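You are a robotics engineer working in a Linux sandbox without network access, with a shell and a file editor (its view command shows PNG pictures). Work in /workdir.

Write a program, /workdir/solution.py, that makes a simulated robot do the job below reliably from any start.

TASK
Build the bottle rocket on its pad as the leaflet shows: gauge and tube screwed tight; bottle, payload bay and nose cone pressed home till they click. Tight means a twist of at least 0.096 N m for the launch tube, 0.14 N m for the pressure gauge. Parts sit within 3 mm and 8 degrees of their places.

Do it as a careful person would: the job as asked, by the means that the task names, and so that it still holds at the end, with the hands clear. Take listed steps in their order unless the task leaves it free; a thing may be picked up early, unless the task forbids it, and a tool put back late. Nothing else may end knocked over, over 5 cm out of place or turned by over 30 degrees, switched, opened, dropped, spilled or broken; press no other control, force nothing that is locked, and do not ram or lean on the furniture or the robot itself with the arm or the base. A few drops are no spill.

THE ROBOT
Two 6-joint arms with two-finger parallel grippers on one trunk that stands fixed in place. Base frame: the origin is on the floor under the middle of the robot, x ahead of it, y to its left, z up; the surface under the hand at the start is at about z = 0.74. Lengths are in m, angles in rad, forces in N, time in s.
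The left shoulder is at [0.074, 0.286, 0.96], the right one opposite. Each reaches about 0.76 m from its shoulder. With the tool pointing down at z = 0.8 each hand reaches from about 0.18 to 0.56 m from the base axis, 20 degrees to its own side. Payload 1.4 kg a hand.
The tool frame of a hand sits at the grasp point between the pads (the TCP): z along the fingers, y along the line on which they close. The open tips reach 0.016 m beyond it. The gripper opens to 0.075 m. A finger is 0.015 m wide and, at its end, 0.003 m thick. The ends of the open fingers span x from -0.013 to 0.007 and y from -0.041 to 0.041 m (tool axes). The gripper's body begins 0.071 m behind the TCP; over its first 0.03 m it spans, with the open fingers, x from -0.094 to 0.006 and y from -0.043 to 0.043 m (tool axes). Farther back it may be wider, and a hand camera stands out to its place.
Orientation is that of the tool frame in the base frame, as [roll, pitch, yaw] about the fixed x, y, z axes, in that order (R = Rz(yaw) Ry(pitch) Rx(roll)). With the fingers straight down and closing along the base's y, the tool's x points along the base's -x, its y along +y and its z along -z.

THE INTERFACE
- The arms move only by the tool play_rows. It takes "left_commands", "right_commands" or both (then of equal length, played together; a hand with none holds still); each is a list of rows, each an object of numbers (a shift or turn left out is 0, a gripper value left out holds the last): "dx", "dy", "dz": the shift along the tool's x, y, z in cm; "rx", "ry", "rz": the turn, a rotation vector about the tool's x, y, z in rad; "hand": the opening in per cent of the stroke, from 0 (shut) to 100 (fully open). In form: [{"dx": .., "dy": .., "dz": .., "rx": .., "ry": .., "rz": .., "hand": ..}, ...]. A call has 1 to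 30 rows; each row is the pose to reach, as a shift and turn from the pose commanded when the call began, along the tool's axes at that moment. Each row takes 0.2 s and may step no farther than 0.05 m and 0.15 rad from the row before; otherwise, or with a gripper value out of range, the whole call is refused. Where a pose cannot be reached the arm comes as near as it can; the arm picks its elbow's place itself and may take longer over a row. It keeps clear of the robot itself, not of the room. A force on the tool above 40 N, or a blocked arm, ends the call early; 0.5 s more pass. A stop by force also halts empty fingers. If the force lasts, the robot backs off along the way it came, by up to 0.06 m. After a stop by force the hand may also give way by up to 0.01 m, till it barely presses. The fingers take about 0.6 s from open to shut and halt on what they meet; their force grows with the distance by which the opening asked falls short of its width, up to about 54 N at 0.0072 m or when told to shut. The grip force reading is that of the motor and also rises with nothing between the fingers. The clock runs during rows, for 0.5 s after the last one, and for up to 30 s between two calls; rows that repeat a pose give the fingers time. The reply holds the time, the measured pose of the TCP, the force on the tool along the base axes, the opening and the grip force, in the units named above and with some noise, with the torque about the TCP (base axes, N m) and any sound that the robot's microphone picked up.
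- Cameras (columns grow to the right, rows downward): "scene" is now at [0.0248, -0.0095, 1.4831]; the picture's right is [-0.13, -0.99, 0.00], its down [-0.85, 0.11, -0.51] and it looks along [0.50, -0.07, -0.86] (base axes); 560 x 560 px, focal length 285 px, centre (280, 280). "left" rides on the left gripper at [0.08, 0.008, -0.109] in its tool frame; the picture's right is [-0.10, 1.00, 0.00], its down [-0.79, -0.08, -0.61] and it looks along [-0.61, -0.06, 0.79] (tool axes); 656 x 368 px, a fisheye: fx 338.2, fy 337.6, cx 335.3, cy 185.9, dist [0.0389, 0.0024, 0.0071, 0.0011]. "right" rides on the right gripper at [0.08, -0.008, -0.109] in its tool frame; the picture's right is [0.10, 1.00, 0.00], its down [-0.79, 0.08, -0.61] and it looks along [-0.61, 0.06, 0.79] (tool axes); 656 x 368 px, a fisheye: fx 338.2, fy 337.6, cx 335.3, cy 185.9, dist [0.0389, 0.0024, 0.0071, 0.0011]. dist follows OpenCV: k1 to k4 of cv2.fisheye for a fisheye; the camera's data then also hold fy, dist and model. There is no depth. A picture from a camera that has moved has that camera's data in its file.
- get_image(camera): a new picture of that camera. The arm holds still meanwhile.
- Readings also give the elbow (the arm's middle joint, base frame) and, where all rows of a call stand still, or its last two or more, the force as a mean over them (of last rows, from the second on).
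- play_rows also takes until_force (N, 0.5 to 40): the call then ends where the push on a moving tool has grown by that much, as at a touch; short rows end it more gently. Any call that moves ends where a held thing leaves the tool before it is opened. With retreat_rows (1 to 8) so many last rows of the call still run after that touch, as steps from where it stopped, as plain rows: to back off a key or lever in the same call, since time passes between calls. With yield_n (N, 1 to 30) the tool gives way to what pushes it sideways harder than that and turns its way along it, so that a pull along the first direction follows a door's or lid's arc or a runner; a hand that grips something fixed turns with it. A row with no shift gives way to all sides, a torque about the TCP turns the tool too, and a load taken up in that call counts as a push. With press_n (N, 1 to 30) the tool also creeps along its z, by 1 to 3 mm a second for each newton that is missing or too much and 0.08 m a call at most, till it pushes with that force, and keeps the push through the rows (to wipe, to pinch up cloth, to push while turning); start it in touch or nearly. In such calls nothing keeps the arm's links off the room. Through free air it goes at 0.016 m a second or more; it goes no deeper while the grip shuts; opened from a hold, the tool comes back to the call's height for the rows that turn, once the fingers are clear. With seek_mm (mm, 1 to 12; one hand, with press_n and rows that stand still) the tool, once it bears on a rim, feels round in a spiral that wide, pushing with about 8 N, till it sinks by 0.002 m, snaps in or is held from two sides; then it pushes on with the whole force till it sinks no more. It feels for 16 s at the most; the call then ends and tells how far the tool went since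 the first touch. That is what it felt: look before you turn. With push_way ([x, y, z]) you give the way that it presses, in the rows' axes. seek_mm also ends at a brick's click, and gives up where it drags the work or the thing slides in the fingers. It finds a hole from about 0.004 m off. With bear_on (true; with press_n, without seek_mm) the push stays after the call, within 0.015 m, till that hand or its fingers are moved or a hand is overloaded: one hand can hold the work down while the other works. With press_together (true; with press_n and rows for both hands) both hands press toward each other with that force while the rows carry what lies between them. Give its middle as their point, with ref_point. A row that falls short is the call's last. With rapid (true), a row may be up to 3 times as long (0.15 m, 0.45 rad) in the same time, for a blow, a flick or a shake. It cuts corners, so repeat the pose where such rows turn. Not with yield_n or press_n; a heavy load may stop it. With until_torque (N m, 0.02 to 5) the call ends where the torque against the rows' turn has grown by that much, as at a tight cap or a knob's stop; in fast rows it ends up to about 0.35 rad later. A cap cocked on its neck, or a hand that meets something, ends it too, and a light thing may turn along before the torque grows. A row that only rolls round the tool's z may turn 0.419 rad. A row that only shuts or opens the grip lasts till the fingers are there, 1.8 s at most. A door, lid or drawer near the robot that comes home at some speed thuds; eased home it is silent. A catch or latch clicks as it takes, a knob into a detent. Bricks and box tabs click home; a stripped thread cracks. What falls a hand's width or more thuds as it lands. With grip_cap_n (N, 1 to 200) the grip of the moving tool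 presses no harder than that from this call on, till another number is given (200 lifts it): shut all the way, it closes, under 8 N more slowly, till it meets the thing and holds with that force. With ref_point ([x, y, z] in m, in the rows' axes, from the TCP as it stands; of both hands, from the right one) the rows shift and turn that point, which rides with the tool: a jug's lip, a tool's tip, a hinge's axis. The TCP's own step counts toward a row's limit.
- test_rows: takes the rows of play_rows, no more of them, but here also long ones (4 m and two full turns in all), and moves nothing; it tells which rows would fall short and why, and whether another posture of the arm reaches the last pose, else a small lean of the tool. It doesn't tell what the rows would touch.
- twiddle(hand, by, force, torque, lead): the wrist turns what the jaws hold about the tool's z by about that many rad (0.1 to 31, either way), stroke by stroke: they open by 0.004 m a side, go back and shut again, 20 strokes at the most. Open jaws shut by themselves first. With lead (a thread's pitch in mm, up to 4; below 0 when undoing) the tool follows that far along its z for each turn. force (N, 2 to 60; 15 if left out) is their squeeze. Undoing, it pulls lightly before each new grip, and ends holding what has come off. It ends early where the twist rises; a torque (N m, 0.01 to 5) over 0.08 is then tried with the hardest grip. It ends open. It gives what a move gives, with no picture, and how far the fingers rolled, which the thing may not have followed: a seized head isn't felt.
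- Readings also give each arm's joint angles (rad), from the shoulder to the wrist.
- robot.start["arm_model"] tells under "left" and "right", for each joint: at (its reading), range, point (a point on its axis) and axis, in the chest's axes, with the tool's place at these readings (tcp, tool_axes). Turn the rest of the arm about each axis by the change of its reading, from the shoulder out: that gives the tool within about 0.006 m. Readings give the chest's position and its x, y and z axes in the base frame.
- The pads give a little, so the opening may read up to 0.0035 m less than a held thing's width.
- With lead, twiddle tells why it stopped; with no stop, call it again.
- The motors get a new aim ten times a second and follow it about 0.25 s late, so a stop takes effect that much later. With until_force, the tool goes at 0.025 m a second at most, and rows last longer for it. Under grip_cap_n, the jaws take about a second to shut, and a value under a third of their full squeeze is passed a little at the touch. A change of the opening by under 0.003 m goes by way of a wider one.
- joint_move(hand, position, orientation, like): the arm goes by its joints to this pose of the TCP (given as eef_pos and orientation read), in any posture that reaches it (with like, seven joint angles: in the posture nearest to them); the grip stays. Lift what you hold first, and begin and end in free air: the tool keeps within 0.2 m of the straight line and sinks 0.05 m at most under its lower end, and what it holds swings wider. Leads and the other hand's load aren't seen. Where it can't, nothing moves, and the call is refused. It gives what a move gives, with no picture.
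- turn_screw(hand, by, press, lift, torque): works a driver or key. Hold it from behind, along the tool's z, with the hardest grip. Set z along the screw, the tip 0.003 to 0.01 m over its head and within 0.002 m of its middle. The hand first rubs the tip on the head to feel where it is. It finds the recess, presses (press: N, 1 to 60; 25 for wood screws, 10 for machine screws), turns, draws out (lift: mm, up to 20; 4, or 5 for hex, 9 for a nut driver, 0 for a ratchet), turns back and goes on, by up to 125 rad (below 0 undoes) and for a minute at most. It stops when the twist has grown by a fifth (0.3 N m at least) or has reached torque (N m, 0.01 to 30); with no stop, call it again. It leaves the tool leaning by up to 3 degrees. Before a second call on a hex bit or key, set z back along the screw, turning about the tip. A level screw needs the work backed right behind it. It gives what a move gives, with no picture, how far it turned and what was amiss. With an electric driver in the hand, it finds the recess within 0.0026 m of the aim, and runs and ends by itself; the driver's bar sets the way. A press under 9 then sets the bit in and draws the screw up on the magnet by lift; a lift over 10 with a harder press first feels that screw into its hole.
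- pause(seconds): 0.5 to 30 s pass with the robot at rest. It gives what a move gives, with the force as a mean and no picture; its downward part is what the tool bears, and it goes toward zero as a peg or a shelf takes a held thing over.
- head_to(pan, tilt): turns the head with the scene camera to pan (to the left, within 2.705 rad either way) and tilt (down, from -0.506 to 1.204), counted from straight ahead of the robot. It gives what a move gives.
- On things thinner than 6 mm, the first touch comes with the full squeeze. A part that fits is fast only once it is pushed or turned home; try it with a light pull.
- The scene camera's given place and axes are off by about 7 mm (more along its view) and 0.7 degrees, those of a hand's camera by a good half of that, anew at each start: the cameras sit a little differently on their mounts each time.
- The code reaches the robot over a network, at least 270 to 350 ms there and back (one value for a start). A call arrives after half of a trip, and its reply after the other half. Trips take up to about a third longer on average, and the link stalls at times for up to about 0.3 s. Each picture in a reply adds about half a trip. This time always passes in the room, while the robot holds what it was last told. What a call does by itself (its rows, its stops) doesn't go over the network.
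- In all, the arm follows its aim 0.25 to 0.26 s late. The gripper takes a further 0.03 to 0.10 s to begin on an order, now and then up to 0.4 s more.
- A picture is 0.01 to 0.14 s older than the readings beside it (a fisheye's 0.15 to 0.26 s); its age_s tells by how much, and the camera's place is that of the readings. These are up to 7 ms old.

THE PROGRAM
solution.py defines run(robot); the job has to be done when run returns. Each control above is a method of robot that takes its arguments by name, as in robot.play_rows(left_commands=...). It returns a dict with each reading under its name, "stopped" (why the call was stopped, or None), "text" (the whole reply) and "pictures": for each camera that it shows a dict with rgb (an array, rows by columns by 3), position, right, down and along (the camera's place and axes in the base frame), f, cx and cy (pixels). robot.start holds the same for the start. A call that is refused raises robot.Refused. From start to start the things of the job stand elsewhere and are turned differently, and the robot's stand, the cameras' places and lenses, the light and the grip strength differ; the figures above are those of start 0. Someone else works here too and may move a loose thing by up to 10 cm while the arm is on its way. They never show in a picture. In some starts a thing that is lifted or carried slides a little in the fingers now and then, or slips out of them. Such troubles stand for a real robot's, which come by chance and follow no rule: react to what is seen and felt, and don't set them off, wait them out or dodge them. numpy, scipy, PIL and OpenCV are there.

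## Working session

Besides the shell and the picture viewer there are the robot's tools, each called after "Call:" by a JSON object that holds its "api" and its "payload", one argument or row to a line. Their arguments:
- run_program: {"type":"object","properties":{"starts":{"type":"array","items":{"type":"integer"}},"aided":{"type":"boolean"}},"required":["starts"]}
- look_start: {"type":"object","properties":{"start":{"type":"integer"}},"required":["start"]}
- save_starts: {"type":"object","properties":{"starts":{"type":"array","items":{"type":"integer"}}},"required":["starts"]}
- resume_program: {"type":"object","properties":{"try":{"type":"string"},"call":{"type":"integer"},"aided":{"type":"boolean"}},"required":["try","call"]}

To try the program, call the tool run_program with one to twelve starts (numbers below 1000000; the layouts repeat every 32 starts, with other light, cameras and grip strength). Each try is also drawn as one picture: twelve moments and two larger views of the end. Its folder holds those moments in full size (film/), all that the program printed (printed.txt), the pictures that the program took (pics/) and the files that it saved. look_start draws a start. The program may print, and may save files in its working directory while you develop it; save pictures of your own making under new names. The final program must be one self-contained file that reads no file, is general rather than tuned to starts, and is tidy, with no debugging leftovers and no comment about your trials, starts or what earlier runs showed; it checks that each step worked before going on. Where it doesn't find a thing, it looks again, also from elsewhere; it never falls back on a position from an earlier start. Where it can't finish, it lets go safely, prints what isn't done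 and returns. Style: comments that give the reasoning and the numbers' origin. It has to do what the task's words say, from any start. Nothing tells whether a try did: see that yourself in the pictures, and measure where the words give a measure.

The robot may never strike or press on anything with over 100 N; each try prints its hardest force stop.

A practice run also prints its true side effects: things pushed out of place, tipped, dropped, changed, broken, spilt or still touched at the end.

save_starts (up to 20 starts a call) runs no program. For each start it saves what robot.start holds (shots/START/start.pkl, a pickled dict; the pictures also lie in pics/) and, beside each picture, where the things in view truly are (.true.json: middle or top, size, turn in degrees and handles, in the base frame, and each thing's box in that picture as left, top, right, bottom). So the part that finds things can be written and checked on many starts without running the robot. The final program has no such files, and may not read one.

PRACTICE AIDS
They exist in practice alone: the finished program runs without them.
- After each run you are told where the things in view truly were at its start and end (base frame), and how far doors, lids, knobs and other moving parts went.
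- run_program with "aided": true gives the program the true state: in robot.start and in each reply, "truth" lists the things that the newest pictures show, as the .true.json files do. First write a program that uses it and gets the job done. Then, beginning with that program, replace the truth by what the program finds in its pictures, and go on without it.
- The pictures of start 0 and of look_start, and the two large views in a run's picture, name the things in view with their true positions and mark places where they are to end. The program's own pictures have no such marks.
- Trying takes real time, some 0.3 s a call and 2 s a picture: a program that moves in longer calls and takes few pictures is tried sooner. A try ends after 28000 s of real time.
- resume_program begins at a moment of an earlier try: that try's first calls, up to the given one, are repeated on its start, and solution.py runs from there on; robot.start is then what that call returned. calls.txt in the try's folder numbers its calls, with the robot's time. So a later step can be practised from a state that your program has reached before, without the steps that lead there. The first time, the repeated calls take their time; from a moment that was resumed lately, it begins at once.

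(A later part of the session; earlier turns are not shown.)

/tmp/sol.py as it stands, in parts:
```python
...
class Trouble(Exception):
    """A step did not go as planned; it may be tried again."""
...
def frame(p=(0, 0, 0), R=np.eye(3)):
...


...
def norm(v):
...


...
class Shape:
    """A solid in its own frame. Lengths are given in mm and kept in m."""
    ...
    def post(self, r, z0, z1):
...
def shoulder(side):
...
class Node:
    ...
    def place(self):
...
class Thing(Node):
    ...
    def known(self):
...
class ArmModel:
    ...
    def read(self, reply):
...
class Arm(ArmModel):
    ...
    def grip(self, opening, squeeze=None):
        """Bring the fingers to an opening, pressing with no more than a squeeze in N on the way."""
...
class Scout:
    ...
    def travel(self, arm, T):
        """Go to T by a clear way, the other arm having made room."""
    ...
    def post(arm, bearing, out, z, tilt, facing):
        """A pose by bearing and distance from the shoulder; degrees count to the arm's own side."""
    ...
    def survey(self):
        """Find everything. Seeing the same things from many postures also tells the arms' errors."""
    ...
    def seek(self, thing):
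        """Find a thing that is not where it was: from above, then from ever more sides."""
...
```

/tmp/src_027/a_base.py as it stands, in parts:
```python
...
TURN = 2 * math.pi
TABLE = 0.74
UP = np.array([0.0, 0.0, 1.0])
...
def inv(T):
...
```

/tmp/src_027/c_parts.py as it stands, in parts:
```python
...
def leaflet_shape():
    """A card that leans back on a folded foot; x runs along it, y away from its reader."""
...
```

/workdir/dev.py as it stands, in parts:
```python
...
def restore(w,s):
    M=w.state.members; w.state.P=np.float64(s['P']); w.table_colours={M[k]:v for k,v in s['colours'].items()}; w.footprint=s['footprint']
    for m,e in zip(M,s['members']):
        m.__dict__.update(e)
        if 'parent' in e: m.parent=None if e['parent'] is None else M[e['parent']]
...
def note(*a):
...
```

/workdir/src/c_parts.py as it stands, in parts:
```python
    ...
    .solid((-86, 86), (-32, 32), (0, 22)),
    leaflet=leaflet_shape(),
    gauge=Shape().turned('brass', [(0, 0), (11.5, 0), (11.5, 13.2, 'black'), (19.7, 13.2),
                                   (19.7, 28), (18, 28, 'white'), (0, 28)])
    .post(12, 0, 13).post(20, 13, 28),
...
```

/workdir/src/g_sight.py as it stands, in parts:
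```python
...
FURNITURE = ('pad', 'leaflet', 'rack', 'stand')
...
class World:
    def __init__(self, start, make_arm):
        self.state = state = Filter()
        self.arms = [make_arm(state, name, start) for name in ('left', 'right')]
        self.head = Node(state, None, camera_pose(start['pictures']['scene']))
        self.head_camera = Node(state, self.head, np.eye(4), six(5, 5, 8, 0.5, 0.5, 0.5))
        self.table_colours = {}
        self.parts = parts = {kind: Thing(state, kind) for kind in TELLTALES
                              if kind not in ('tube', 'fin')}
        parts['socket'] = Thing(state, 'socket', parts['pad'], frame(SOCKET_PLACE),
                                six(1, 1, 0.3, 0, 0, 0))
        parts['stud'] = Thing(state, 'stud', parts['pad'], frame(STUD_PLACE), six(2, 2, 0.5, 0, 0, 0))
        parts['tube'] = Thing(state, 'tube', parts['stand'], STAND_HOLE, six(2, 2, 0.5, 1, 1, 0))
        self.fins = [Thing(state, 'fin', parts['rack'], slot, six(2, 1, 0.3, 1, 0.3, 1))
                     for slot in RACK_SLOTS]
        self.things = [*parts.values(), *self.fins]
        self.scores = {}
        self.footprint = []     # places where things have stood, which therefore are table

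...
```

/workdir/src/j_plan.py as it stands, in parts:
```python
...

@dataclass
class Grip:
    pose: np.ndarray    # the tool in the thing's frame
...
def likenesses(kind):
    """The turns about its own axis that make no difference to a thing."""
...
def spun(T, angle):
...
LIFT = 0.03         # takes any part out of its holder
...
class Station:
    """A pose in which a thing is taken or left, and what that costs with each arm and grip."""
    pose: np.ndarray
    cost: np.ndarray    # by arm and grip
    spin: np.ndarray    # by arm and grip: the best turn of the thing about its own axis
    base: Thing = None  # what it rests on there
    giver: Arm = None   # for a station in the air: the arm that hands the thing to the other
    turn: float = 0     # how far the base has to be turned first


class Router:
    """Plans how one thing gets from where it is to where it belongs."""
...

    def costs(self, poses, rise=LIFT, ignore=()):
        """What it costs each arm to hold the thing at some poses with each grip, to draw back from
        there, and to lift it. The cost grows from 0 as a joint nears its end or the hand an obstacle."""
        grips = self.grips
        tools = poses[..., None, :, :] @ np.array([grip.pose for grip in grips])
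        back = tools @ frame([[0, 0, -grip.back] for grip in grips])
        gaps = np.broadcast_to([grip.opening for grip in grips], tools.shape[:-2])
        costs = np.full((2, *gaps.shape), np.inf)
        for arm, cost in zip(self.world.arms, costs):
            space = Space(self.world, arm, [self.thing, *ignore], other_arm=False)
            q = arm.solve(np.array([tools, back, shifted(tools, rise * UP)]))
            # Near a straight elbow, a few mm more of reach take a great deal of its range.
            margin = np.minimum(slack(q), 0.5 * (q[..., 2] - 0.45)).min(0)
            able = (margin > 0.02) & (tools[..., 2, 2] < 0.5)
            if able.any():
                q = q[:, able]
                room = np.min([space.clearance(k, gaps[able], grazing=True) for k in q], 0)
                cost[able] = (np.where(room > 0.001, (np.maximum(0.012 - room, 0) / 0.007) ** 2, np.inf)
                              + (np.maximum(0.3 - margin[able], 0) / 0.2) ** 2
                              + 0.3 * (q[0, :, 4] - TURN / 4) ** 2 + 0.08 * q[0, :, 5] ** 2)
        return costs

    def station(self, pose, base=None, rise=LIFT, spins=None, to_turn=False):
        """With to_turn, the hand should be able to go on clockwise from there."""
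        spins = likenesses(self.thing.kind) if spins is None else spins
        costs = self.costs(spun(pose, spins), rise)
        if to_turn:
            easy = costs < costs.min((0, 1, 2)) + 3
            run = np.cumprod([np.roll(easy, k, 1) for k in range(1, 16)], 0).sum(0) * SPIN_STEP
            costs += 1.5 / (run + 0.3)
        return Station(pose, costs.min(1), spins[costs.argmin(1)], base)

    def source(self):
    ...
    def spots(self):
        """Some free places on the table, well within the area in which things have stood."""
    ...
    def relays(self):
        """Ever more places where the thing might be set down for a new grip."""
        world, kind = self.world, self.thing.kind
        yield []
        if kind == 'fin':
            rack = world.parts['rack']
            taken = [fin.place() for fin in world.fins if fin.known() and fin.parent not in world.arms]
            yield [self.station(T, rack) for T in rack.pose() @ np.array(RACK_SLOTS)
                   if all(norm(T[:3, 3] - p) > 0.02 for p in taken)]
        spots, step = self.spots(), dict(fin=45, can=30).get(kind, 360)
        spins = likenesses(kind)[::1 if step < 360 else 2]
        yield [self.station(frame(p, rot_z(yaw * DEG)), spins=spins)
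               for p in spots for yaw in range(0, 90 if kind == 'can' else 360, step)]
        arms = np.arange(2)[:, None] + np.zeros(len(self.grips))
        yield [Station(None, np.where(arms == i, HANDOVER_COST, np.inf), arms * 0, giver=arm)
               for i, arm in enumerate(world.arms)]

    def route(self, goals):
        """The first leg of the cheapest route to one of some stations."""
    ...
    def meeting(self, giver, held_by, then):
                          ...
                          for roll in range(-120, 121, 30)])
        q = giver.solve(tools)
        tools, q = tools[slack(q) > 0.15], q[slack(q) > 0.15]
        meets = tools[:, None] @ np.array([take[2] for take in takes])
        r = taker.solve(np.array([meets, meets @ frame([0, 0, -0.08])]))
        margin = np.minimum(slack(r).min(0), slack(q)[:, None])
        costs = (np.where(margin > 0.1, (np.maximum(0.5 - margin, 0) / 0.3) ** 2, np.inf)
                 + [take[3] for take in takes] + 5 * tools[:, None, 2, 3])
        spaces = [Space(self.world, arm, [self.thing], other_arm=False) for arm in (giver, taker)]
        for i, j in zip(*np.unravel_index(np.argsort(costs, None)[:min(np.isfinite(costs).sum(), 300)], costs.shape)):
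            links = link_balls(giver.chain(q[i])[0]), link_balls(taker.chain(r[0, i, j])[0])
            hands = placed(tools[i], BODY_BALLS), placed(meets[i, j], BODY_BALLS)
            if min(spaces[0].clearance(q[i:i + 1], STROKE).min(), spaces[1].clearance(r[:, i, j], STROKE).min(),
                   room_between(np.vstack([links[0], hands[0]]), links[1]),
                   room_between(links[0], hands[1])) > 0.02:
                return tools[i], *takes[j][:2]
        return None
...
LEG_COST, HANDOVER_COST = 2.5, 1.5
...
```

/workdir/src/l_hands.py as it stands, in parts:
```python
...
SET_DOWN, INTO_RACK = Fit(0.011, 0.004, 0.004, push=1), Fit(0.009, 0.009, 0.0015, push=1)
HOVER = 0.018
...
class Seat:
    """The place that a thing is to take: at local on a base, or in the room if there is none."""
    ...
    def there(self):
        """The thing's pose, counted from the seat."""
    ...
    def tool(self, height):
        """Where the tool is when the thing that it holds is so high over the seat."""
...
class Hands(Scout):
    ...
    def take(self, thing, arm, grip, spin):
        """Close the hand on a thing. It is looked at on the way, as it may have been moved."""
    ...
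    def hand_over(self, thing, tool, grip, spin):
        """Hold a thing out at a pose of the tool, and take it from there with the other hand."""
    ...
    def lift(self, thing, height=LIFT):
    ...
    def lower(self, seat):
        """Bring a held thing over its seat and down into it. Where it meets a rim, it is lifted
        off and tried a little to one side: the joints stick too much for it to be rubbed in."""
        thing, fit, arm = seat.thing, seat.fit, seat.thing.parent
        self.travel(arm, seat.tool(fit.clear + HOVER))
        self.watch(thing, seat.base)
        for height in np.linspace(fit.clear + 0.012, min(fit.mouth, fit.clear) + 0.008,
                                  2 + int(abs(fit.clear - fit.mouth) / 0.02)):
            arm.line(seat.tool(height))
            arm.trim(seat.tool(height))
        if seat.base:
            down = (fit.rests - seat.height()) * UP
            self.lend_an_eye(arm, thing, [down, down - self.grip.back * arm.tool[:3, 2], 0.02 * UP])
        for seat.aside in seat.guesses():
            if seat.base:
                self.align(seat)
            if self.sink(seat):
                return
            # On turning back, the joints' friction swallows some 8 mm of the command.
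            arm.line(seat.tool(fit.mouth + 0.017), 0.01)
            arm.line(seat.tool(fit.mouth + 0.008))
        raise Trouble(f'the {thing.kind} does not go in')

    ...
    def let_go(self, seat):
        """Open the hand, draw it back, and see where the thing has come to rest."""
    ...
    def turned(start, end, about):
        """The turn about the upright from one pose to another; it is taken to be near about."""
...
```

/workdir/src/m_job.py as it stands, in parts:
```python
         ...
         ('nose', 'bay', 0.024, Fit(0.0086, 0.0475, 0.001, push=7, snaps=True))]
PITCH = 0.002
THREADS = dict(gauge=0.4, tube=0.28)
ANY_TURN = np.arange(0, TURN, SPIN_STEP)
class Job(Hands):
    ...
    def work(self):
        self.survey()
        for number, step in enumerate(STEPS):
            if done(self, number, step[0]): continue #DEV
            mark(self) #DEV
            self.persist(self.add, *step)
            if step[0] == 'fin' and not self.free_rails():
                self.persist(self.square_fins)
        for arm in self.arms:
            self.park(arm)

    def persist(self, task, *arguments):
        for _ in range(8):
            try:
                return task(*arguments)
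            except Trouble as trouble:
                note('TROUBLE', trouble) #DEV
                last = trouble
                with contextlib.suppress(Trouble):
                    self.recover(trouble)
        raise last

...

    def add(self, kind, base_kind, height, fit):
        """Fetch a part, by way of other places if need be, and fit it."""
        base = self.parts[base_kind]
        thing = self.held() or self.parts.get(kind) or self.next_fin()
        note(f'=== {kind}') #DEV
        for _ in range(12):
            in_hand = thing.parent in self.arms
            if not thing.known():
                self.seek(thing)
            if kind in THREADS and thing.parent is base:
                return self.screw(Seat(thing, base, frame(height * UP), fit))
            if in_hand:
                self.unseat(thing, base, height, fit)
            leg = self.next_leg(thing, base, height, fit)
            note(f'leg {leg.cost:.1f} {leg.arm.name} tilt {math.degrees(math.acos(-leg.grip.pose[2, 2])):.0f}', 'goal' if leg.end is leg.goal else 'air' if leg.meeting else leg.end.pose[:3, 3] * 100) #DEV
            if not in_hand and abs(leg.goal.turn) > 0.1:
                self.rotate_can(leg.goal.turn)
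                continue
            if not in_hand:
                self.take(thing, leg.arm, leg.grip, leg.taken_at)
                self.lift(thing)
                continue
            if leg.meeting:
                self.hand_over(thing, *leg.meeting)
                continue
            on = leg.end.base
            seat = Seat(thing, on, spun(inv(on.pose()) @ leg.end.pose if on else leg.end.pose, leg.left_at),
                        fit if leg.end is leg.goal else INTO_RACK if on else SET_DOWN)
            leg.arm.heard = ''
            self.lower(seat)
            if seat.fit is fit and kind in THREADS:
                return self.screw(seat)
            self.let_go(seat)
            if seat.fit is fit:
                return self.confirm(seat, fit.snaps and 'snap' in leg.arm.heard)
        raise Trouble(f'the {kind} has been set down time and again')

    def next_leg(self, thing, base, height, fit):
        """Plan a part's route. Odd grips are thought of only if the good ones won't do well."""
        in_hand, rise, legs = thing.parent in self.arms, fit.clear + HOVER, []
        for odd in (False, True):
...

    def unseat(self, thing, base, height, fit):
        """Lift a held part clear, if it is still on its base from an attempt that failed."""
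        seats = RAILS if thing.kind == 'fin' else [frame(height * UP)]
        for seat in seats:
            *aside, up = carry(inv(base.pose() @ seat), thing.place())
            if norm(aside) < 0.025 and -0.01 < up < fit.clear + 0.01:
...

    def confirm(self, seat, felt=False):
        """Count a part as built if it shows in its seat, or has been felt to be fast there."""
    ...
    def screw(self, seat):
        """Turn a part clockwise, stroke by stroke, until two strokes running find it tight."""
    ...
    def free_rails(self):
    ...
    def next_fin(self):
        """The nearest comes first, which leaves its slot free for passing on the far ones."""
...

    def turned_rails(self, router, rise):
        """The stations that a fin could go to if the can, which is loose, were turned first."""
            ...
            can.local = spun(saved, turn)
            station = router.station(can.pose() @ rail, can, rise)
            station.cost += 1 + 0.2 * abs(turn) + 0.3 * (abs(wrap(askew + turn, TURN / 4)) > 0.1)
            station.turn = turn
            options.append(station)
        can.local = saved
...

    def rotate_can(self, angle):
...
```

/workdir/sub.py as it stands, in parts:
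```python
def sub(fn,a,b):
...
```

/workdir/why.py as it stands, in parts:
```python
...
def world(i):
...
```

View /workdir/v/a.png

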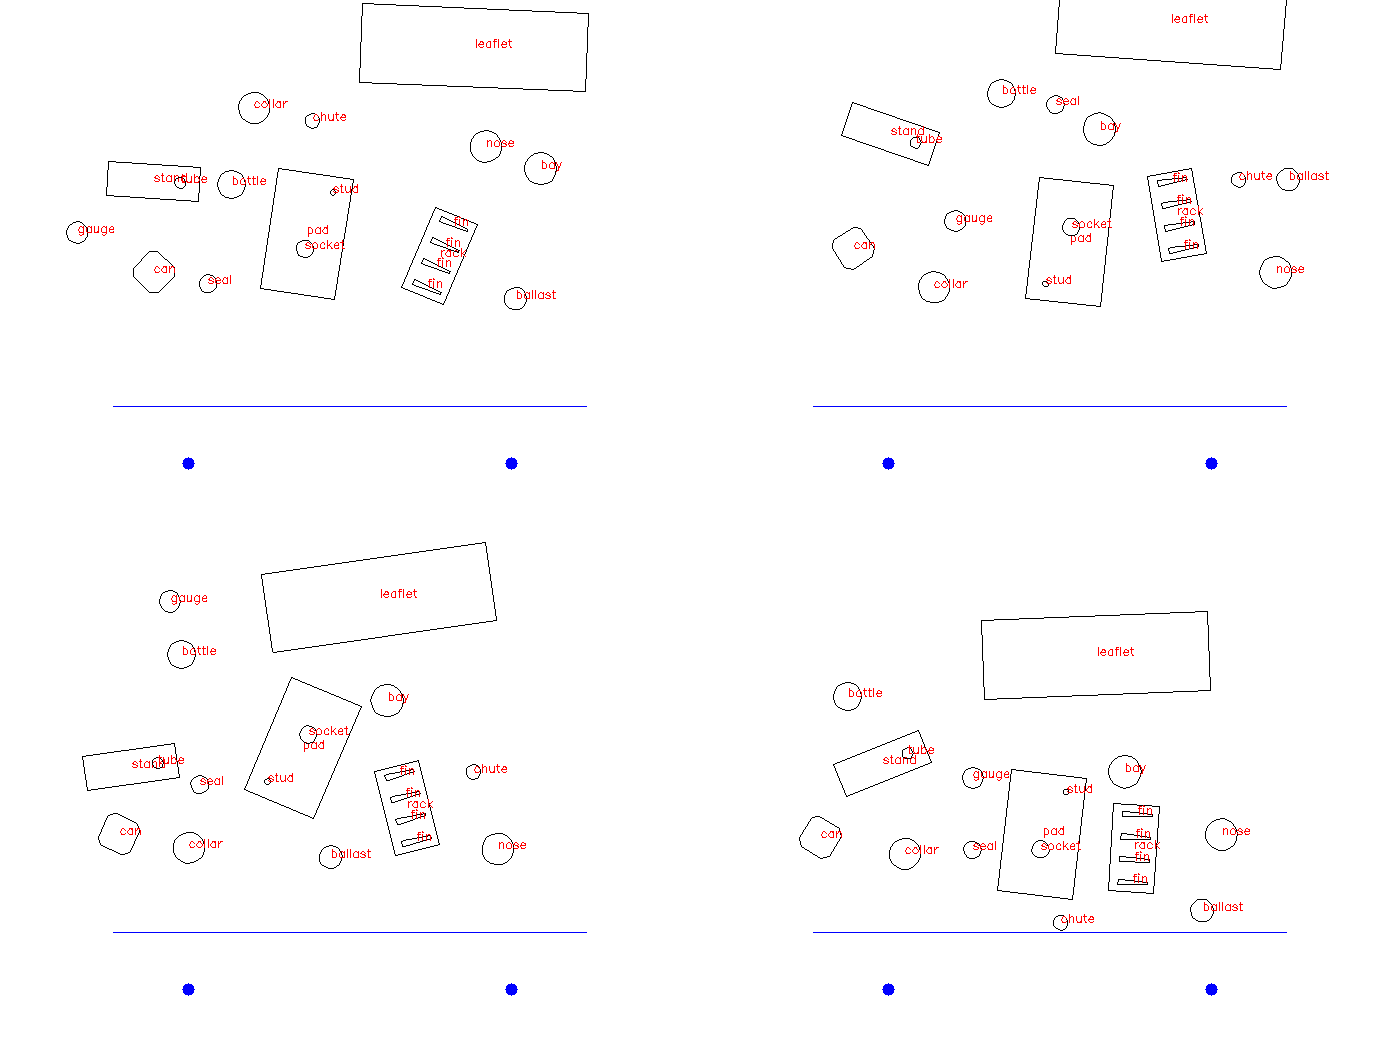

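```bash
cd /workdir && cat > /tmp/e2.py <<'EOF'
from sub import sub
import re
s=open('src/l_hands.py').read()
a=s.index('@dataclass\nclass Fit'); b=s.index('@dataclass\nclass Seat')
fit=s[a:b]; open('src/l_hands.py','w').write(s[:a]+s[b:])
sub('j_plan.py','@dataclass\nclass Station:',fit+'@dataclass\nclass Station:')
sub('j_plan.py','''    base: Thing = None  # what it rests on there
''','''    base: Thing = None  # what it rests on there
    fit: Fit = None
''')
sub('j_plan.py','''    def station(self, pose, base=None, rise=LIFT, spins=None, to_turn=False):
        """With to_turn, the hand should be able to go on clockwise from there."""
        spins = likenesses(self.thing.kind) if spins is None else spins
        costs = self.costs(spun(pose, spins), rise)
''','''    def station(self, pose, base=None, fit=SET_DOWN, spins=None, to_turn=False):
        """With to_turn, the hand should be able to go on clockwise from there."""
        spins = likenesses(self.thing.kind) if spins is None else spins
        costs = self.costs(spun(pose, spins), max(LIFT, fit.clear + HOVER))
''')
sub('j_plan.py','''spins[costs.argmin(1)], base)''','''spins[costs.argmin(1)], base, fit)''')
sub('j_plan.py','''yield [self.station(T, rack) for''','''yield [self.station(T, rack, INTO_RACK) for''')
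sub('j_plan.py','''                              + 0.3 * (q[0, :, 4] - TURN / 4) ** 2 + 0.08 * q[0, :, 5] ** 2)
        return costs
''','''                              + 0.3 * (q[0, :, 4] - TURN / 4) ** 2 + 0.08 * q[0, :, 5] ** 2)
        # After a setback the costs are shaken up, so that the same thing is not tried over and over.
        setbacks = self.world.setbacks
        return costs + max(setbacks - 1, 0) * np.random.default_rng(setbacks).random(costs.shape)
''')
sub('j_plan.py','def costs(self, poses, rise=LIFT, ignore=()):','def costs(self, poses, rise):')
sub('j_plan.py','[self.thing, *ignore], other_arm','[self.thing], other_arm')
sub('g_sight.py','''        self.footprint = [] ''','''        self.setbacks = 0       # how often the present step has gone wrong
        self.footprint = [] ''')
s=open('src/m_job.py').read()
a=s.index('    def add(self'); b=s.index('    def unseat(')
s=s[:a]+'''    def add(self, kind, base_kind, height, fit):
        """Fetch a part and fit it."""
        base, held = self.parts[base_kind], self.held()
        if held and held.kind != kind:
            self.set_aside(held)
        thing = self.held() or self.parts.get(kind) or self.next_fin()
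        note(f'=== {kind}') #DEV
        if kind in THREADS and thing.parent is base:
            return self.screw(Seat(thing, base, frame(height * UP), fit))

        def goals(router):
            if kind == 'fin':
                return ([router.station(base.pose() @ rail, base, fit) for rail in self.free_rails()]
                        + ([] if router.in_hand else self.turned_rails(router, fit)))
            return [router.station(base.pose() @ frame(height * UP), base, fit, ANY_TURN, kind in THREADS)]

        if thing.parent in self.arms:
            self.unseat(thing, base, height, fit)
        seat = self.bring(thing, goals)
        if kind in THREADS:
            return self.screw(seat)
        arm = thing.parent
        self.let_go(seat)
        self.confirm(seat, fit.snaps and 'snap' in arm.heard)

    def bring(self, thing, goals):
        """Take a thing to one of the stations that goals(router) gives, by way of other places if
        need be, and lower it there. Returns its seat; it is still held."""
        for _ in range(14):
            if not thing.known():
                self.seek(thing)
            leg = self.next_leg(thing, goals)
            if leg.cost == np.inf:
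                self.make_room(thing)
                continue
            note(f'leg {leg.cost:.1f} {leg.arm.name} tilt {math.degrees(math.acos(-leg.grip.pose[2, 2])):.0f}', 'goal' if leg.end is leg.goal else 'air' if leg.meeting else leg.end.pose[:3, 3] * 100) #DEV
            if leg.goal.turn:
                self.rotate_can(leg.goal.turn)
            elif thing.parent not in self.arms:
                self.take(thing, leg.arm, leg.grip, leg.taken_at)
                self.lift(thing)
            elif leg.meeting:
                self.hand_over(thing, *leg.meeting)
            else:
                base, pose = leg.end.base, spun(leg.end.pose, leg.left_at)
                seat = Seat(thing, base, inv(base.pose()) @ pose if base else pose, leg.end.fit)
                self.lower(seat)
                if leg.end is leg.goal:
                    return seat
                self.let_go(seat)
        raise Trouble(f'the {thing.kind} has been set down time and again')

    def next_leg(self, thing, goals):
        """Plan a thing's route. Odd grips are thought of only if the good ones won't do well."""
        router = Router(self.world, thing, self.grip if thing.parent in self.arms else None)
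        leg = router.route(goals(router))
        if router.in_hand or leg.cost < 5 * LEG_COST:
            return leg
        router = Router(self.world, thing, odd=True)
        return min(leg, router.route(goals(router)), key=lambda leg: leg.cost)

    def loose_parts(self):
        return [t for t in self.world.things if t.found and t.parent is None and t.kind not in FURNITURE]

    def can_take(self, thing):
        return any(Router(self.world, thing, odd=odd).source().cost.min() < 8 for odd in (False, True))

    def make_room(self, thing):
        """Set aside a part that keeps the hands from a thing."""
        for other in sorted(self.loose_parts(), key=lambda t: norm(t.place() - thing.place()))[:5]:
            if other is not thing and not self.held():
                other.found = False
                helps = self.can_take(thing)
                other.found = True
                if helps and not self.can_take(thing) and self.can_take(other):
                    return self.set_aside(other)
        raise Trouble(f'no way to bring the {thing.kind} to its place')

    def look_ahead(self):
        """Set aside the parts that the finished rocket would shut in."""
        rocket = self.parts['rocket']
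        for thing in filter(None, [self.held(), *self.loose_parts()]):
            rocket.found = True
            shut_in = thing.kind in LATE_PARTS and not self.can_take(thing)
            rocket.found = False
            if thing.parent in self.arms or shut_in and self.can_take(thing):
                self.set_aside(thing)

    def set_aside(self, thing):
        """Put a part well clear of the rocket, of the robot, and of the ways to the farthest parts."""
        note(f'=== aside {thing.kind}') #DEV
        avoid = [np.linspace(self.parts['socket'].place(), (0.15, 0, TABLE), 9)]
        avoid += [np.linspace(shoulder(np.sign(t.place()[1])), t.place(), 20)[8:]
                  for t in self.loose_parts() if t is not thing and t.place()[0] > 0.62]

        def goals(router):
            stations = [router.station(frame(p)) for p in router.spots()]
            for station in stations:
                apart = norm((np.vstack(avoid) - station.pose[:3, 3])[:, :2]).min()
                station.cost += (max(0.2 - apart, 0) / 0.03) ** 2
            return stations

        self.let_go(self.bring(thing, goals))

'''+s[b:]
open('src/m_job.py','w').write(s)
sub('m_job.py','def turned_rails(self, router, rise):','def turned_rails(self, router, fit):')
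sub('m_job.py','''            station = router.station(can.pose() @ rail, can, rise)
''','''            station = router.station(can.pose() @ rail, can, fit)
''')
sub('m_job.py','''            station.turn = turn
''','''            station.turn = turn * (abs(turn) > 0.1)
''')
sub('m_job.py','''        self.survey()
''','''        self.survey()
        self.persist(self.look_ahead)
''')
sub('m_job.py','''        for _ in range(8):
            try:
                return task''','''        for self.world.setbacks in range(8):
            try:
                return task''')
sub('m_job.py','''PITCH = 0.002
''','''LATE_PARTS = ('bottle', 'bay', 'ballast', 'chute', 'nose')
PITCH = 0.002
''')
sub('l_hands.py','''        self.travel(arm, seat.tool(fit.clear + HOVER))
''','''        arm.heard = ''
        self.travel(arm, seat.tool(fit.clear + HOVER))
''')
sub('c_parts.py','''    leaflet=leaflet_shape(),
''','''    leaflet=leaflet_shape(),
    rocket=Shape().turned('any', [(0, 0), (30, 0), (30, 180), (0, 180)]).post(30, 0, 180).post(80, 50, 100),
''')
sub('g_sight.py','''        self.things = [*parts.values(), *self.fins]
''','''        parts['rocket'] = Thing(state, 'rocket', parts['socket'])     # the room that it will take up
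        parts['rocket'].found = False
        self.things = [*parts.values(), *self.fins]
''')
sub('dev.py','''    for m,e in zip(M,s['members']):''','''    if len(s['members'])<len(M): w.state.P=np.pad(w.state.P,(0,6))
    for m,e in zip(M,s['members']):''')
EOF
python3 /tmp/e2.py; cat fall.py | head -40; export OMP_NUM_THREADS=1 OPENBLAS_NUM_THREADS=1; time timeout 570 python3 ks.py 1 5 11 23 17 14
```

```text
# which fallen parts have a route
exec(open('/workdir/off.py').read())
import collections
def setup(i,upto):
    j=Job(FakeRobot()); w=j.world; restore(w,pickle.load(open(f'/workdir/worlds/{i}.pkl','rb')))
    for a in w.arms: a.correct(0); a.command=a.reading
    fins=iter(zip(w.fins,RAILS))
    for kind,base,h,fit in STEPS[:upto]:
        t,l=next(fins) if kind=='fin' else (w.parts[kind],frame(h*UP))
        t.put(w.parts[base],l,six(.4,.4,.4,.4,.4,.4)); t.built=True
    return j
def one(a):
    i,n=a; rng=np.random.default_rng(i*100+n); kind,base,h,fit=STEPS[n]; j=setup(i,n); w=j.world; t=w.parts.get(kind) or j.next_fin(); base=w.parts[base]; out=[]
    start=t.place(); P=resting_poses(kind,True); classes=collections.defaultdict(list)
    for T in P: classes['up' if T[2,2]>.9 else 'down' if T[2,2]<-.9 else 'side'].append(T)
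    for name,Ts in classes.items():
        for k in range(2):
            for _ in range(200):
                p=start+(base.place()-start)*rng.uniform(.1,1)+rng.normal(0,.04,3); p[2]=w.ground(p); T=shifted(Ts[rng.integers(len(Ts))],p)
                pts=carry(T,t.shape.skin)
                if all(o.shape.distance(carry(inv(o.pose()),pts+.001*UP)).min()>0 for o in w.things if o is not t and o.known()) and p[0]>.22: break
            t.put(None,T,six(1,1,1,1,1,1)); t0=time.time(); r=Router(w,t,odd=True); rise=fit.clear+HOVER
            if kind=='fin':
                goals=[]; saved=base.local
                for yaw in range(0,360,45): base.local=spun(saved,yaw*DEG); goals.append(r.station(base.pose()@j.free_rails()[0],base,rise))
                base.local=saved
            else: goals=[r.station(base.pose()@frame(h*UP),base,rise,ANY_TURN)]
            leg=r.route(goals); src=r.source().cost.min(); leg.cost+=100*bool(leg.meeting)
            out.append((kind,name,leg.cost,src,time.time()-t0,(i,n,p[:2].round(2).tolist())))
    return out
if __name__=='__main__':
    from multiprocessing import Pool
    ns=[int(a) for a in sys.argv[1:]] or [0,1,2,3,4,5,8,9,10,11,12,13]; R=collections.defaultdict(list)
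    with Pool(2) as P:
        for out in P.imap(one,[(i,n) for n in ns for i in (9,14,22,24,28)]):
            for o in out: R[o[:2]].append(o[2:])
    for k,v in R.items(): print(*k,' '.join('X' if s==np.inf else '-' if c==np.inf else f'{c%100:.0f}'+'h'*int(c>100) for c,s,t,_ in v),'| max %.0fs'%max(x[2] for x in v))
1 ok {'calls': 425, 'rows': 2473, 'looks': 164, 'gauge': 7, 'tube': 5} 18s | tc 90
5 ok {'calls': 464, 'rows': 2458, 'looks': 173, 'gauge': 13, 'tube': 5} 12s | tc -110; tc -90
11 ok {'calls': 437, 'rows': 2520, 'looks': 165, 'gauge': 9, 'tube': 6} 11s | tc -130; tc -90
23 ok {'calls': 443, 'rows': 2465, 'looks': 169, 'gauge': 7, 'tube': 7} 14s | tc 140
17 Trouble('no way to bring the seal to its place') {'calls': 124, 'rows': 1102, 'looks': 37, 'gauge': 7, 'tube': 6} 20s | TROUBLE no way to bring the seal to its place
14 ok {'calls': 445, 'rows': 2503, 'looks': 169, 'gauge': 7, 'tube': 7} 15s | tc 110; leg 9.1 right tilt 15 [39.  8. 74.]; leg 6.5 right tilt 15 [39.  8. 74.]
real	0m47.769s
user	1m30.746s
sys	0m0.299s
```

```bash
cd /workdir && python3 build.py
```

```text
2590 lines
```

Call:
{"api": "run_program", "payload": {
  "starts": [2,7,3,6,8],
  "aided": true
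}}

```text
start 2: the program ran to its end; ended at 1118 s after 573 calls; force stops 0; side effects: none; picture: runs/029_start2/film.png
truly, at the start (base frame, m): launch pad middle [0.405, 0.109, 0.761], turned -86.0 degrees; neck seal middle [0.453, 0.283, 0.744], turned -124.0 degrees; release collar middle [0.585, 0.324, 0.763], turned 147.0 degrees; fin can middle [0.264, 0.22, 0.771], turned -78.0 degrees; rocket fin middle [0.282, -0.104, 0.778], turned -88.0 degrees; rocket fin middle [0.324, -0.102, 0.778], turned -88.0 degrees; rocket fin middle [0.366, -0.101, 0.778], turned -88.0 degrees; rocket fin middle [0.408, -0.099, 0.778], turned -88.0 degrees; ballast weight middle [0.493, -0.09, 0.749], turned 115.0 degrees; rolled parachute middle [0.512, -0.229, 0.757], turned -77.0 degrees; launch tube middle [0.418, 0.372, 0.793], turned -95.0 degrees; rocket bottle middle [0.325, 0.468, 0.809], turned -31.0 degrees; payload bay middle [0.269, 0.057, 0.756], turned -164.0 degrees; nose cone middle [0.579, 0.016, 0.786], turned -24.0 degrees; pressure gauge middle [0.546, 0.117, 0.754], turned 59.0 degrees; fin holder middle [0.345, -0.099, 0.747], turned -88.0 degrees
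truly, at the end (base frame, m): launch pad middle [0.404, 0.109, 0.761], turned -86.0 degrees; neck seal middle [0.402, 0.147, 0.786], turned -151.0 degrees; release collar middle [0.585, 0.324, 0.763], turned 147.0 degrees; fin can middle [0.269, 0.341, 0.771], turned 180.0 degrees; rocket fin middle [0.282, -0.104, 0.778], turned -88.0 degrees; rocket fin middle [0.324, -0.102, 0.778], turned -88.0 degrees; rocket fin middle [0.366, -0.101, 0.778], turned -88.0 degrees; rocket fin middle [0.408, -0.099, 0.778], turned -88.0 degrees; ballast weight middle [0.493, -0.09, 0.749], turned 115.0 degrees; rolled parachute middle [0.512, -0.229, 0.757], turned -77.0 degrees; launch tube middle [0.401, 0.147, 0.814], turned -96.0 degrees; rocket bottle middle [0.325, 0.468, 0.809], turned -31.0 degrees; payload bay middle [0.269, 0.057, 0.756], turned -164.0 degrees; nose cone middle [0.579, 0.016, 0.786], turned -24.0 degrees; pressure gauge middle [0.374, 0.034, 0.776], turned 89.0 degrees; fin holder middle [0.345, -0.099, 0.747], turned -88.0 degrees
29 gauge++; 75 screw gauge; 159 tube+; 186 screw tube; 245 seal+; 274 !the left arm was stopped: stopped in row 4 (left hand): the held th; 277 seal; 280 !the seal does not show between the fingers; 313 aside can; 342 !the seal is not where it was; 342 seal; 384 !the seal does not show between the fingers; 429 !the seal does not show between the fingers; 475 !the seal does not show between the fingers; 521 !the seal does not show between the fingers; 572 !the seal does not show between the fingers; END Dropped('the seal does not show between the fingers') | cpu 90 real 18 min

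start 7: the program ran to its end; ended at 672 s after 341 calls; force stops 0; side effects: none; picture: runs/029_start7/film.png
truly, at the start (base frame, m): launch pad middle [0.45, 0.037, 0.761], turned -90.0 degrees; neck seal middle [0.693, 0.126, 0.744], turned -123.0 degrees; release collar middle [0.449, 0.248, 0.763], turned 94.0 degrees; fin can middle [0.318, 0.314, 0.771], turned -30.0 degrees; rocket fin middle [0.35, -0.186, 0.778], turned -73.0 degrees; rocket fin middle [0.39, -0.174, 0.778], turned -73.0 degrees; rocket fin middle [0.43, -0.161, 0.778], turned -73.0 degrees; rocket fin middle [0.47, -0.149, 0.778], turned -73.0 degrees; ballast weight middle [0.316, -0.054, 0.749], turned 156.0 degrees; rolled parachute middle [0.585, 0.068, 0.757], turned 61.0 degrees; launch tube middle [0.595, 0.202, 0.793], turned -89.0 degrees; rocket bottle middle [0.556, 0.476, 0.809], turned 88.0 degrees; payload bay middle [0.488, -0.287, 0.756], turned 72.0 degrees; nose cone middle [0.331, -0.349, 0.786], turned -164.0 degrees; pressure gauge middle [0.324, 0.18, 0.754], turned 63.0 degrees; fin holder middle [0.409, -0.165, 0.747], turned -73.0 degrees
truly, at the end (base frame, m): launch pad middle [0.449, 0.037, 0.761], turned -90.0 degrees; neck seal middle [0.668, 0.22, 0.744], turned -122.0 degrees; release collar middle [0.449, 0.248, 0.763], turned 94.0 degrees; fin can middle [0.318, 0.314, 0.771], turned -30.0 degrees; rocket fin middle [0.35, -0.186, 0.778], turned -73.0 degrees; rocket fin middle [0.39, -0.174, 0.778], turned -73.0 degrees; rocket fin middle [0.43, -0.161, 0.778], turned -73.0 degrees; rocket fin middle [0.47, -0.149, 0.778], turned -73.0 degrees; ballast weight middle [0.316, -0.054, 0.749], turned 156.0 degrees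; rolled parachute middle [0.585, 0.068, 0.757], turned 61.0 degrees; launch tube middle [0.449, 0.075, 0.814], turned -69.0 degrees; payload bay middle [0.488, -0.287, 0.756], turned 72.0 degrees; nose cone middle [0.331, -0.349, 0.786], turned -164.0 degrees; pressure gauge middle [0.415, -0.036, 0.776], turned 128.0 degrees; bottle holder middle [0.593, 0.252, 0.751], turned -89.0 degrees; fin holder middle [0.409, -0.165, 0.747], turned -73.0 degrees
29 gauge+; 60 screw gauge; 148 tube+; 180 screw tube; 235 seal+; 283 !the seal does not sit in its place; 283 seal; 286 !the seal is not where it was; 310 !the right arm was stopped: stopped in row 4 (right hand): the held ; 314 !the seal does not show between the fingers; 324 !the seal has moved; 340 !the seal does not show between the fingers; END Dropped('the seal does not show between the fingers') | cpu 31 real 10 min

start 3: the program ran to its end; ended at 1857 s after 1264 calls; force stops 0; side effects: br bottle is still touched; picture: runs/029_start3/film.png
truly, at the start (base frame, m): launch pad middle [0.477, -0.017, 0.761], turned 159.0 degrees; neck seal middle [0.275, 0.134, 0.744], turned -58.0 degrees; release collar middle [0.26, 0.017, 0.763], turned -67.0 degrees; fin can middle [0.27, 0.224, 0.771], turned 106.0 degrees; rocket fin middle [0.346, -0.251, 0.778], turned -60.0 degrees; rocket fin middle [0.382, -0.23, 0.778], turned -60.0 degrees; rocket fin middle [0.418, -0.209, 0.778], turned -60.0 degrees; rocket fin middle [0.455, -0.188, 0.778], turned -60.0 degrees; ballast weight middle [0.569, -0.274, 0.749], turned 126.0 degrees; rolled parachute middle [0.501, -0.332, 0.757], turned 92.0 degrees; launch tube middle [0.38, 0.163, 0.793], turned -105.0 degrees; rocket bottle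 middle [0.451, 0.21, 0.809], turned -32.0 degrees; payload bay middle [0.554, -0.181, 0.756], turned -105.0 degrees; nose cone middle [0.259, -0.247, 0.786], turned -101.0 degrees; pressure gauge middle [0.527, 0.37, 0.754], turned 7.0 degrees; fin holder middle [0.399, -0.218, 0.747], turned -60.0 degrees
truly, at the end (base frame, m): launch pad middle [0.477, -0.016, 0.761], turned 159.0 degrees; release collar middle [0.512, -0.03, 0.785], turned -103.0 degrees; fin can middle [0.502, -0.035, 0.834], turned -31.0 degrees; rocket fin middle [0.525, 0.014, 0.858], turned 63.0 degrees; rocket fin middle [0.449, -0.008, 0.838], turned 150.0 degrees; rocket fin middle [0.548, -0.066, 0.854], turned -31.0 degrees; rocket fin middle [0.469, -0.084, 0.834], turned -127.0 degrees; ballast weight middle [0.569, -0.274, 0.749], turned 126.0 degrees; rolled parachute middle [0.501, -0.332, 0.757], turned 92.0 degrees; launch tube middle [0.512, -0.03, 0.814], turned -91.0 degrees; rocket bottle middle [0.516, -0.029, 0.983], turned 43.0 degrees; payload bay middle [0.554, -0.181, 0.756], turned -105.0 degrees; nose cone middle [0.296, -0.339, 0.786], turned -101.0 degrees; pressure gauge middle [0.421, 0.042, 0.776], turned -7.0 degrees; leaflet middle [0.769, -0.173, 0.873], turned -81.0 degrees; fin holder middle [0.395, -0.22, 0.747], turned -60.0 degrees
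29 gauge+; 57 screw gauge; 137 tube+; 165 screw tube; 239 seal; 265 !the seal does not show between the fingers; 266 seal+; 311 !the left arm was stopped: stopped in row 4 (left hand): the held th; 314 seal; 317 !the seal does not show between the fingers; 351 aside nose; 354 !the nose has moved; 354 seal+++++; 456 collar++; 510 can+; 552 fin; 552 turn can -22++; 625 fin; 640 !the fin is not well between the fingers; 640 fin; 657 !the fin is not well between the fingers; 657 fin+; 706 fin+++++; 792 fin; 792 turn can -76++; 867 askew -1.7; 867 bottle++++++++++++; 1054 !the bottle does not go in; 1057 bottle+++++++++; 1221 !the bottle does not show between the fingers; 1222 bottle; END Enough() | cpu 153 real 45 min

start 6: the program ran to its end; ended at 765 s after 509 calls; force stops 0; side effects: none; picture: runs/029_start6/film.png
truly, at the start (base frame, m): launch pad middle [0.452, -0.107, 0.761], turned 15.0 degrees; neck seal middle [0.62, 0.118, 0.744], turned 73.0 degrees; release collar middle [0.339, 0.089, 0.763], turned -85.0 degrees; fin can middle [0.489, 0.058, 0.771], turned 3.0 degrees; rocket fin middle [0.321, -0.303, 0.778], turned -115.0 degrees; rocket fin middle [0.359, -0.321, 0.778], turned -115.0 degrees; rocket fin middle [0.397, -0.338, 0.778], turned -115.0 degrees; rocket fin middle [0.435, -0.356, 0.778], turned -115.0 degrees; ballast weight middle [0.346, -0.502, 0.749], turned -86.0 degrees; rolled parachute middle [0.604, -0.256, 0.757], turned 112.0 degrees; launch tube middle [0.505, 0.161, 0.793], turned -94.0 degrees; rocket bottle middle [0.26, -0.06, 0.809], turned -168.0 degrees; payload bay middle [0.521, -0.26, 0.756], turned 165.0 degrees; nose cone middle [0.53, -0.405, 0.786], turned 153.0 degrees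; pressure gauge middle [0.346, 0.176, 0.754], turned 159.0 degrees; fin holder middle [0.379, -0.327, 0.747], turned -115.0 degrees
truly, at the end (base frame, m): launch pad middle [0.452, -0.107, 0.761], turned 15.0 degrees; neck seal middle [0.415, -0.114, 0.859], turned 46.0 degrees; release collar middle [0.339, 0.089, 0.763], turned -85.0 degrees; fin can middle [0.489, 0.058, 0.771], turned 3.0 degrees; rocket fin middle [0.321, -0.303, 0.778], turned -115.0 degrees; rocket fin middle [0.359, -0.321, 0.778], turned -115.0 degrees; rocket fin middle [0.397, -0.338, 0.778], turned -115.0 degrees; rocket fin middle [0.435, -0.356, 0.778], turned -115.0 degrees; ballast weight middle [0.346, -0.502, 0.749], turned -86.0 degrees; rolled parachute middle [0.604, -0.256, 0.757], turned 112.0 degrees; launch tube middle [0.416, -0.117, 0.814], turned -115.0 degrees; rocket bottle middle [0.26, -0.06, 0.809], turned -168.0 degrees; payload bay middle [0.521, -0.26, 0.756], turned 165.0 degrees; nose cone middle [0.53, -0.405, 0.786], turned 153.0 degrees; pressure gauge middle [0.531, -0.123, 0.776], turned 157.0 degrees; bottle holder middle [0.507, 0.211, 0.751], turned -94.0 degrees
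29 gauge++; 76 screw gauge; 157 tube++++; 221 screw tube; 305 seal+++++++++; 439 !the left arm was stopped: stopped in row 3 (left hand): the held th; 442 seal; 446 seal++; 494 !the left arm was stopped: stopped in row 1 (left hand): the held th; 497 seal; 500 !the seal does not show between the fingers; 509 !no way to bring the seal to its place; END Trouble('no way to bring the seal to its place') | cpu 51 real 14 min

start 8: the program ran to its end; ended at 1120 s after 550 calls; force stops 0; side effects: none; picture: runs/029_start8/film.png
truly, at the start (base frame, m): launch pad middle [0.373, -0.061, 0.761], turned -178.0 degrees; neck seal middle [0.397, 0.122, 0.744], turned -142.0 degrees; release collar middle [0.52, 0.331, 0.763], turned -20.0 degrees; fin can middle [0.267, 0.237, 0.771], turned -24.0 degrees; rocket fin middle [0.337, -0.202, 0.778], turned -101.0 degrees; rocket fin middle [0.379, -0.21, 0.778], turned -101.0 degrees; rocket fin middle [0.42, -0.218, 0.778], turned -101.0 degrees; rocket fin middle [0.461, -0.225, 0.778], turned -101.0 degrees; ballast weight middle [0.331, -0.371, 0.749], turned -124.0 degrees; rolled parachute middle [0.265, -0.239, 0.757], turned 115.0 degrees; launch tube middle [0.502, 0.139, 0.793], turned -89.0 degrees; rocket bottle middle [0.638, 0.117, 0.809], turned -136.0 degrees; payload bay middle [0.597, -0.264, 0.756], turned -172.0 degrees; nose cone middle [0.434, -0.399, 0.786], turned 64.0 degrees; pressure gauge middle [0.291, 0.099, 0.754], turned -70.0 degrees; fin holder middle [0.4, -0.211, 0.747], turned -101.0 degrees
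truly, at the end (base frame, m): launch pad middle [0.372, -0.059, 0.761], turned -179.0 degrees; neck seal middle [0.409, -0.059, 0.786], turned -167.0 degrees; release collar middle [0.52, 0.331, 0.763], turned -20.0 degrees; fin can middle [0.267, 0.237, 0.771], turned -24.0 degrees; rocket fin middle [0.337, -0.202, 0.778], turned -101.0 degrees; rocket fin middle [0.379, -0.21, 0.778], turned -101.0 degrees; rocket fin middle [0.42, -0.218, 0.778], turned -101.0 degrees; rocket fin middle [0.461, -0.225, 0.778], turned -101.0 degrees; ballast weight middle [0.331, -0.371, 0.749], turned -124.0 degrees; rolled parachute middle [0.265, -0.236, 0.757], turned 116.0 degrees; launch tube middle [0.409, -0.058, 0.814], turned -78.0 degrees; rocket bottle middle [0.638, 0.117, 0.809], turned -136.0 degrees; payload bay middle [0.597, -0.264, 0.756], turned -172.0 degrees; nose cone middle [0.434, -0.399, 0.786], turned 64.0 degrees; pressure gauge middle [0.299, -0.026, 0.776], turned -48.0 degrees; fin holder middle [0.4, -0.211, 0.747], turned -101.0 degrees
29 gauge++; 74 screw gauge; 158 tube+; 188 screw tube; 243 seal++; 296 !the right arm was stopped: stopped in row 4 (right hand): the held ; 299 seal; 305 !the seal does not show between the fingers; 357 !the seal does not show between the fingers; 406 !the seal does not show between the fingers; 442 !the seal has moved; 454 !the seal does not show between the fingers; 500 !the seal does not show between the fingers; 549 !the seal does not show between the fingers; END Dropped('the seal does not show between the fingers') | cpu 77 real 17 min
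```

```bash
cd /workdir; awk -F'[][]' '$2>=245 && $2<=345' runs/029_start2/log.txt | cut -c1-230 | head -60; echo; awk -F'[][]' '$2>=243 && $2<=306' runs/029_start8/log.txt | cut -c1-230
```

```text
[245] look l | tube 0.60 e[ 1.1 -0.5 -1.3] t0/0
[245] confirm tube [-0.1  0.1 -0.8] lean 0.5
[245] mark
[245] === seal
[245] leg 3.1 left tilt 30 goal
[247] look l | seal 0.90 e[ 0.3 -0.  -0.3] t0/0
[252] look l | seal 0.91 e[ 0.3 -0.  -0.3] t0/0
[254] gap 30.2
[256] look l | seal 0.78 e[ 0.6  0.1 -0.1] t0/0
[256] leg 2.9 left tilt 30 goal
[258] look l | seal 0.58 e[ 0.6 -0.3  1.1] t0/0 | tube 0.82 e[ 1.2 -0.9 -0.1] t0/0
[260] helper worth 2.3 far 0.25
[262] look l | seal 0.60 e[-0.6  0.2  2.2] t0/0 | tube 0.77 e[ 1.1 -0.9 -0.1] t0/0
[263] look r | seal 0.74 e[ 1.  -0.8  1.1] t0/0 | tube 0.51 e[ 1.1 -0.9 -0.1] t0/0
[266] look l | seal 0.62 e[ 1.1 -1.1  0.7] t0/1 | tube 0.84 e[ 1.1 -1.  -0. ] t0/0
[267] look r | seal 0.80 e[ 0.4 -0.2  0.7] t0/1 | tube 0.52 e[ 1.1 -0.9 -0. ] t0/0
[270] aligned seal in 4 aside [0. 0. 0.] miss [-0.3 -0. ] turn [ 0.1 -0.1  0.1] h 81.1
[271]   to 72.0 h 75.6 off [ 3.3 -1.2 -0.  -0.4 -0.5 -0.1] F [0.2 0.  3.5] 
[272]   to 63.0 h 72.2 off [ 4.7 -2.3 -0.1 -0.8 -1.3 -0. ] F [-0.9  0.7  4.3] 
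[273]   press h 71.7 off [ 4.5 -1.5 -0.1 -0.5 -0.7 -0.1] F [ 0.  -0.1  2.6] 
[274]   >> stopped in row 4 (left hand): the held thing left the tool; the commanded pose is now the measured one
[274] TROUBLE the left arm was stopped: stopped in row 4 (left hand): the held thing left the tool; the commanded pose is now the measured one
[276] look l | seal -0.54 e[ 2.1 -1.  86.5] t0/0
[277] look r | seal nan e[ 2.2 -1.  86.5] t0/0
[277] === seal
[279] look l | seal -0.53 e[ 2.3  0.8 96.5] t1/0
[280] look r | seal nan e[ 2.3  0.8 96.5] t1/0
[280] TROUBLE the seal does not show between the fingers
[281] === seal
[288] look l | bay LOST -0.19
[313] === aside can
[313] leg 3.3 left tilt 10 goal
[316] look l | can 0.95 e[-0.3 -0.8  0.5] t0/0
[321] look l | can 0.95 e[-0.3 -0.8  0.5] t0/0
[323] gap 63.0
[325] look l | can 0.96 e[-0.2 -0.6  1.2] t1/0
[325] leg 3.0 left tilt 10 goal
[327] look l | can 0.97 e[ 0.7 -0.5 -0.1] t0/1
[330]   to 4.0 h 4.2 off [-0.4  0.  -0.  -0.2 -0.1 -0. ] F [ 0.3 -0.6  0.5] 
[331]   to -2.0 h -0.8 off [-0.2  0.3 -0.  -0.2 -0.1  0. ] F [ 0.5 -0.7  2.7] 
[332]   press h -0.5 off [-0.5 -0.5 -0.  -0.1  0.   0. ] F [0.4 0.3 0.8] 
[336] look l | can 0.98 e[ 0.4 -1.2  0.5] t0/0
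[336] leg 4.0 left tilt 30 goal
[338] look l | seal 0.25 e[-217.6   56.3  -42.3] t0/0
[342] look l | seal 0.20 e[-217.6   56.3  -42.3] t0/0
[342] TROUBLE the seal is not where it was
[342] === seal

[243] look r | tube 0.40 e[-3.8  0.4 -1.8] t1/0
[243] confirm tube [-0.2 -0.1 -1.7] lean 1.0
[243] mark
[243] === seal
[243] leg 3.0 right tilt 40 goal
[245] look r | seal 0.79 e[-4.3  1.2 -0.3] t0/0
[254] look r | seal 0.66 e[-4.3  1.2 -0.3] t0/0
[258] gap 30.0
[260] look r | seal 0.80 e[-4.1  1.1  0.4] t1/1
[260] leg 2.7 right tilt 40 goal
[262] look r | seal 0.56 e[-3.7  0.4  1.1] t0/0 | tube 0.40 e[-3.   0.1 -0. ] t0/0
[264] helper worth 2.3 far 0.25
[266] look l | seal 0.74 e[-3.5  0.3  1.4] t1/0 | tube 0.33 e[-3.1 -0.   0.1] t0/0
[267] look r | seal 0.46 e[-3.4  0.2  1.5] t1/0 | tube 0.39 e[-3.1 -0.1  0. ] t0/0
[270] look l | seal 0.76 e[-3.5  1.8  1.1] t0/0 | tube 0.33 e[-3.1 -0.1  0. ] t0/0
[271] look r | seal 0.59 e[-2.8  0.8  1. ] t0/0 | tube 0.34 e[-3.  -0.2  0.1] t0/0
[277] aligned seal in 7 aside [0. 0. 0.] miss [-0.1 -1.1] turn [-0.   0.1 -0.1] h 80.3
[278]   to 72.0 h 76.5 off [ 2.5  0.5 -0.   0.3 -0.4 -0.1] F [-0.4 -0.3  2.6] 
[279]   to 63.0 h 71.8 off [ 4.6  2.6 -0.1  0.8 -1.1 -0.1] F [-0.8 -0.5  2.7] 
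[280]   press h 70.7 off [ 3.2  2.3 -0.1  0.6 -0.8 -0. ] F [0.1 0.8 1.3] 
[283] look l | seal 0.57 e[-1.8  0.1  3.5] t0/16 | tube 0.25 e[-2.9 -0.1  0. ] t0/0
[284] look r | seal 0.26 e[-1.3  1.6 -2.5] t3/16 | tube 0.30 e[-2.9 -0.2  0. ] t0/0
[287] look l | seal 0.46 e[-4.6  1.3 -1.9] t0/19 | tube 0.30 e[-2.9 -0.1 -0. ] t0/0
[288] look r | seal 0.22 e[-3.8  0.2 -2.1] t1/19 | tube 0.43 e[-2.9 -0.1 -0. ] t0/0
[292] aligned seal in 5 aside [0. 0. 0.] miss [ 0.1 -0.1] turn [-0.  -0.1 -0. ] h 81.2
[293]   to 72.0 h 72.3 off [ 1.   1.4 -0.   0.2 -0.3  0. ] F [ 0.6 -0.2  1.9] 
[294]   to 63.0 h 70.3 off [ 1.6  2.  -0.1  0.4 -0.8  0. ] F [-1.3 -1.8  4.5] 
[295]   press h 70.0 off [ 1.3  1.5 -0.   0.3 -0.7  0. ] F [-1.8 -1.5  2. ] 
[296]   >> stopped in row 4 (right hand): the held thing left the tool; the commanded pose is now the measured one
[296] TROUBLE the right arm was stopped: stopped in row 4 (right hand): the held thing left the tool; the commanded pose is now the measured one
[298] look l | seal nan e[-3.2  1.8 87.8] t0/0
[299] look r | seal -0.44 e[-2.9  1.5 88.3] t0/0
[299] === seal
[301] look l | seal 0.11 e[-5.5  1.3 94.7] t1/0
[302] look r | seal -0.45 e[-5.6  1.3 94.7] t1/0
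[302] leg 2.5 right tilt 37 goal
[305] look r | seal -0.43 e[-5.4  1.4 95.8] t1/0 | tube 0.49 e[-2.9 -0.  -0. ] t0/0
[305] TROUBLE the seal does not show between the fingers
[306] === seal
```

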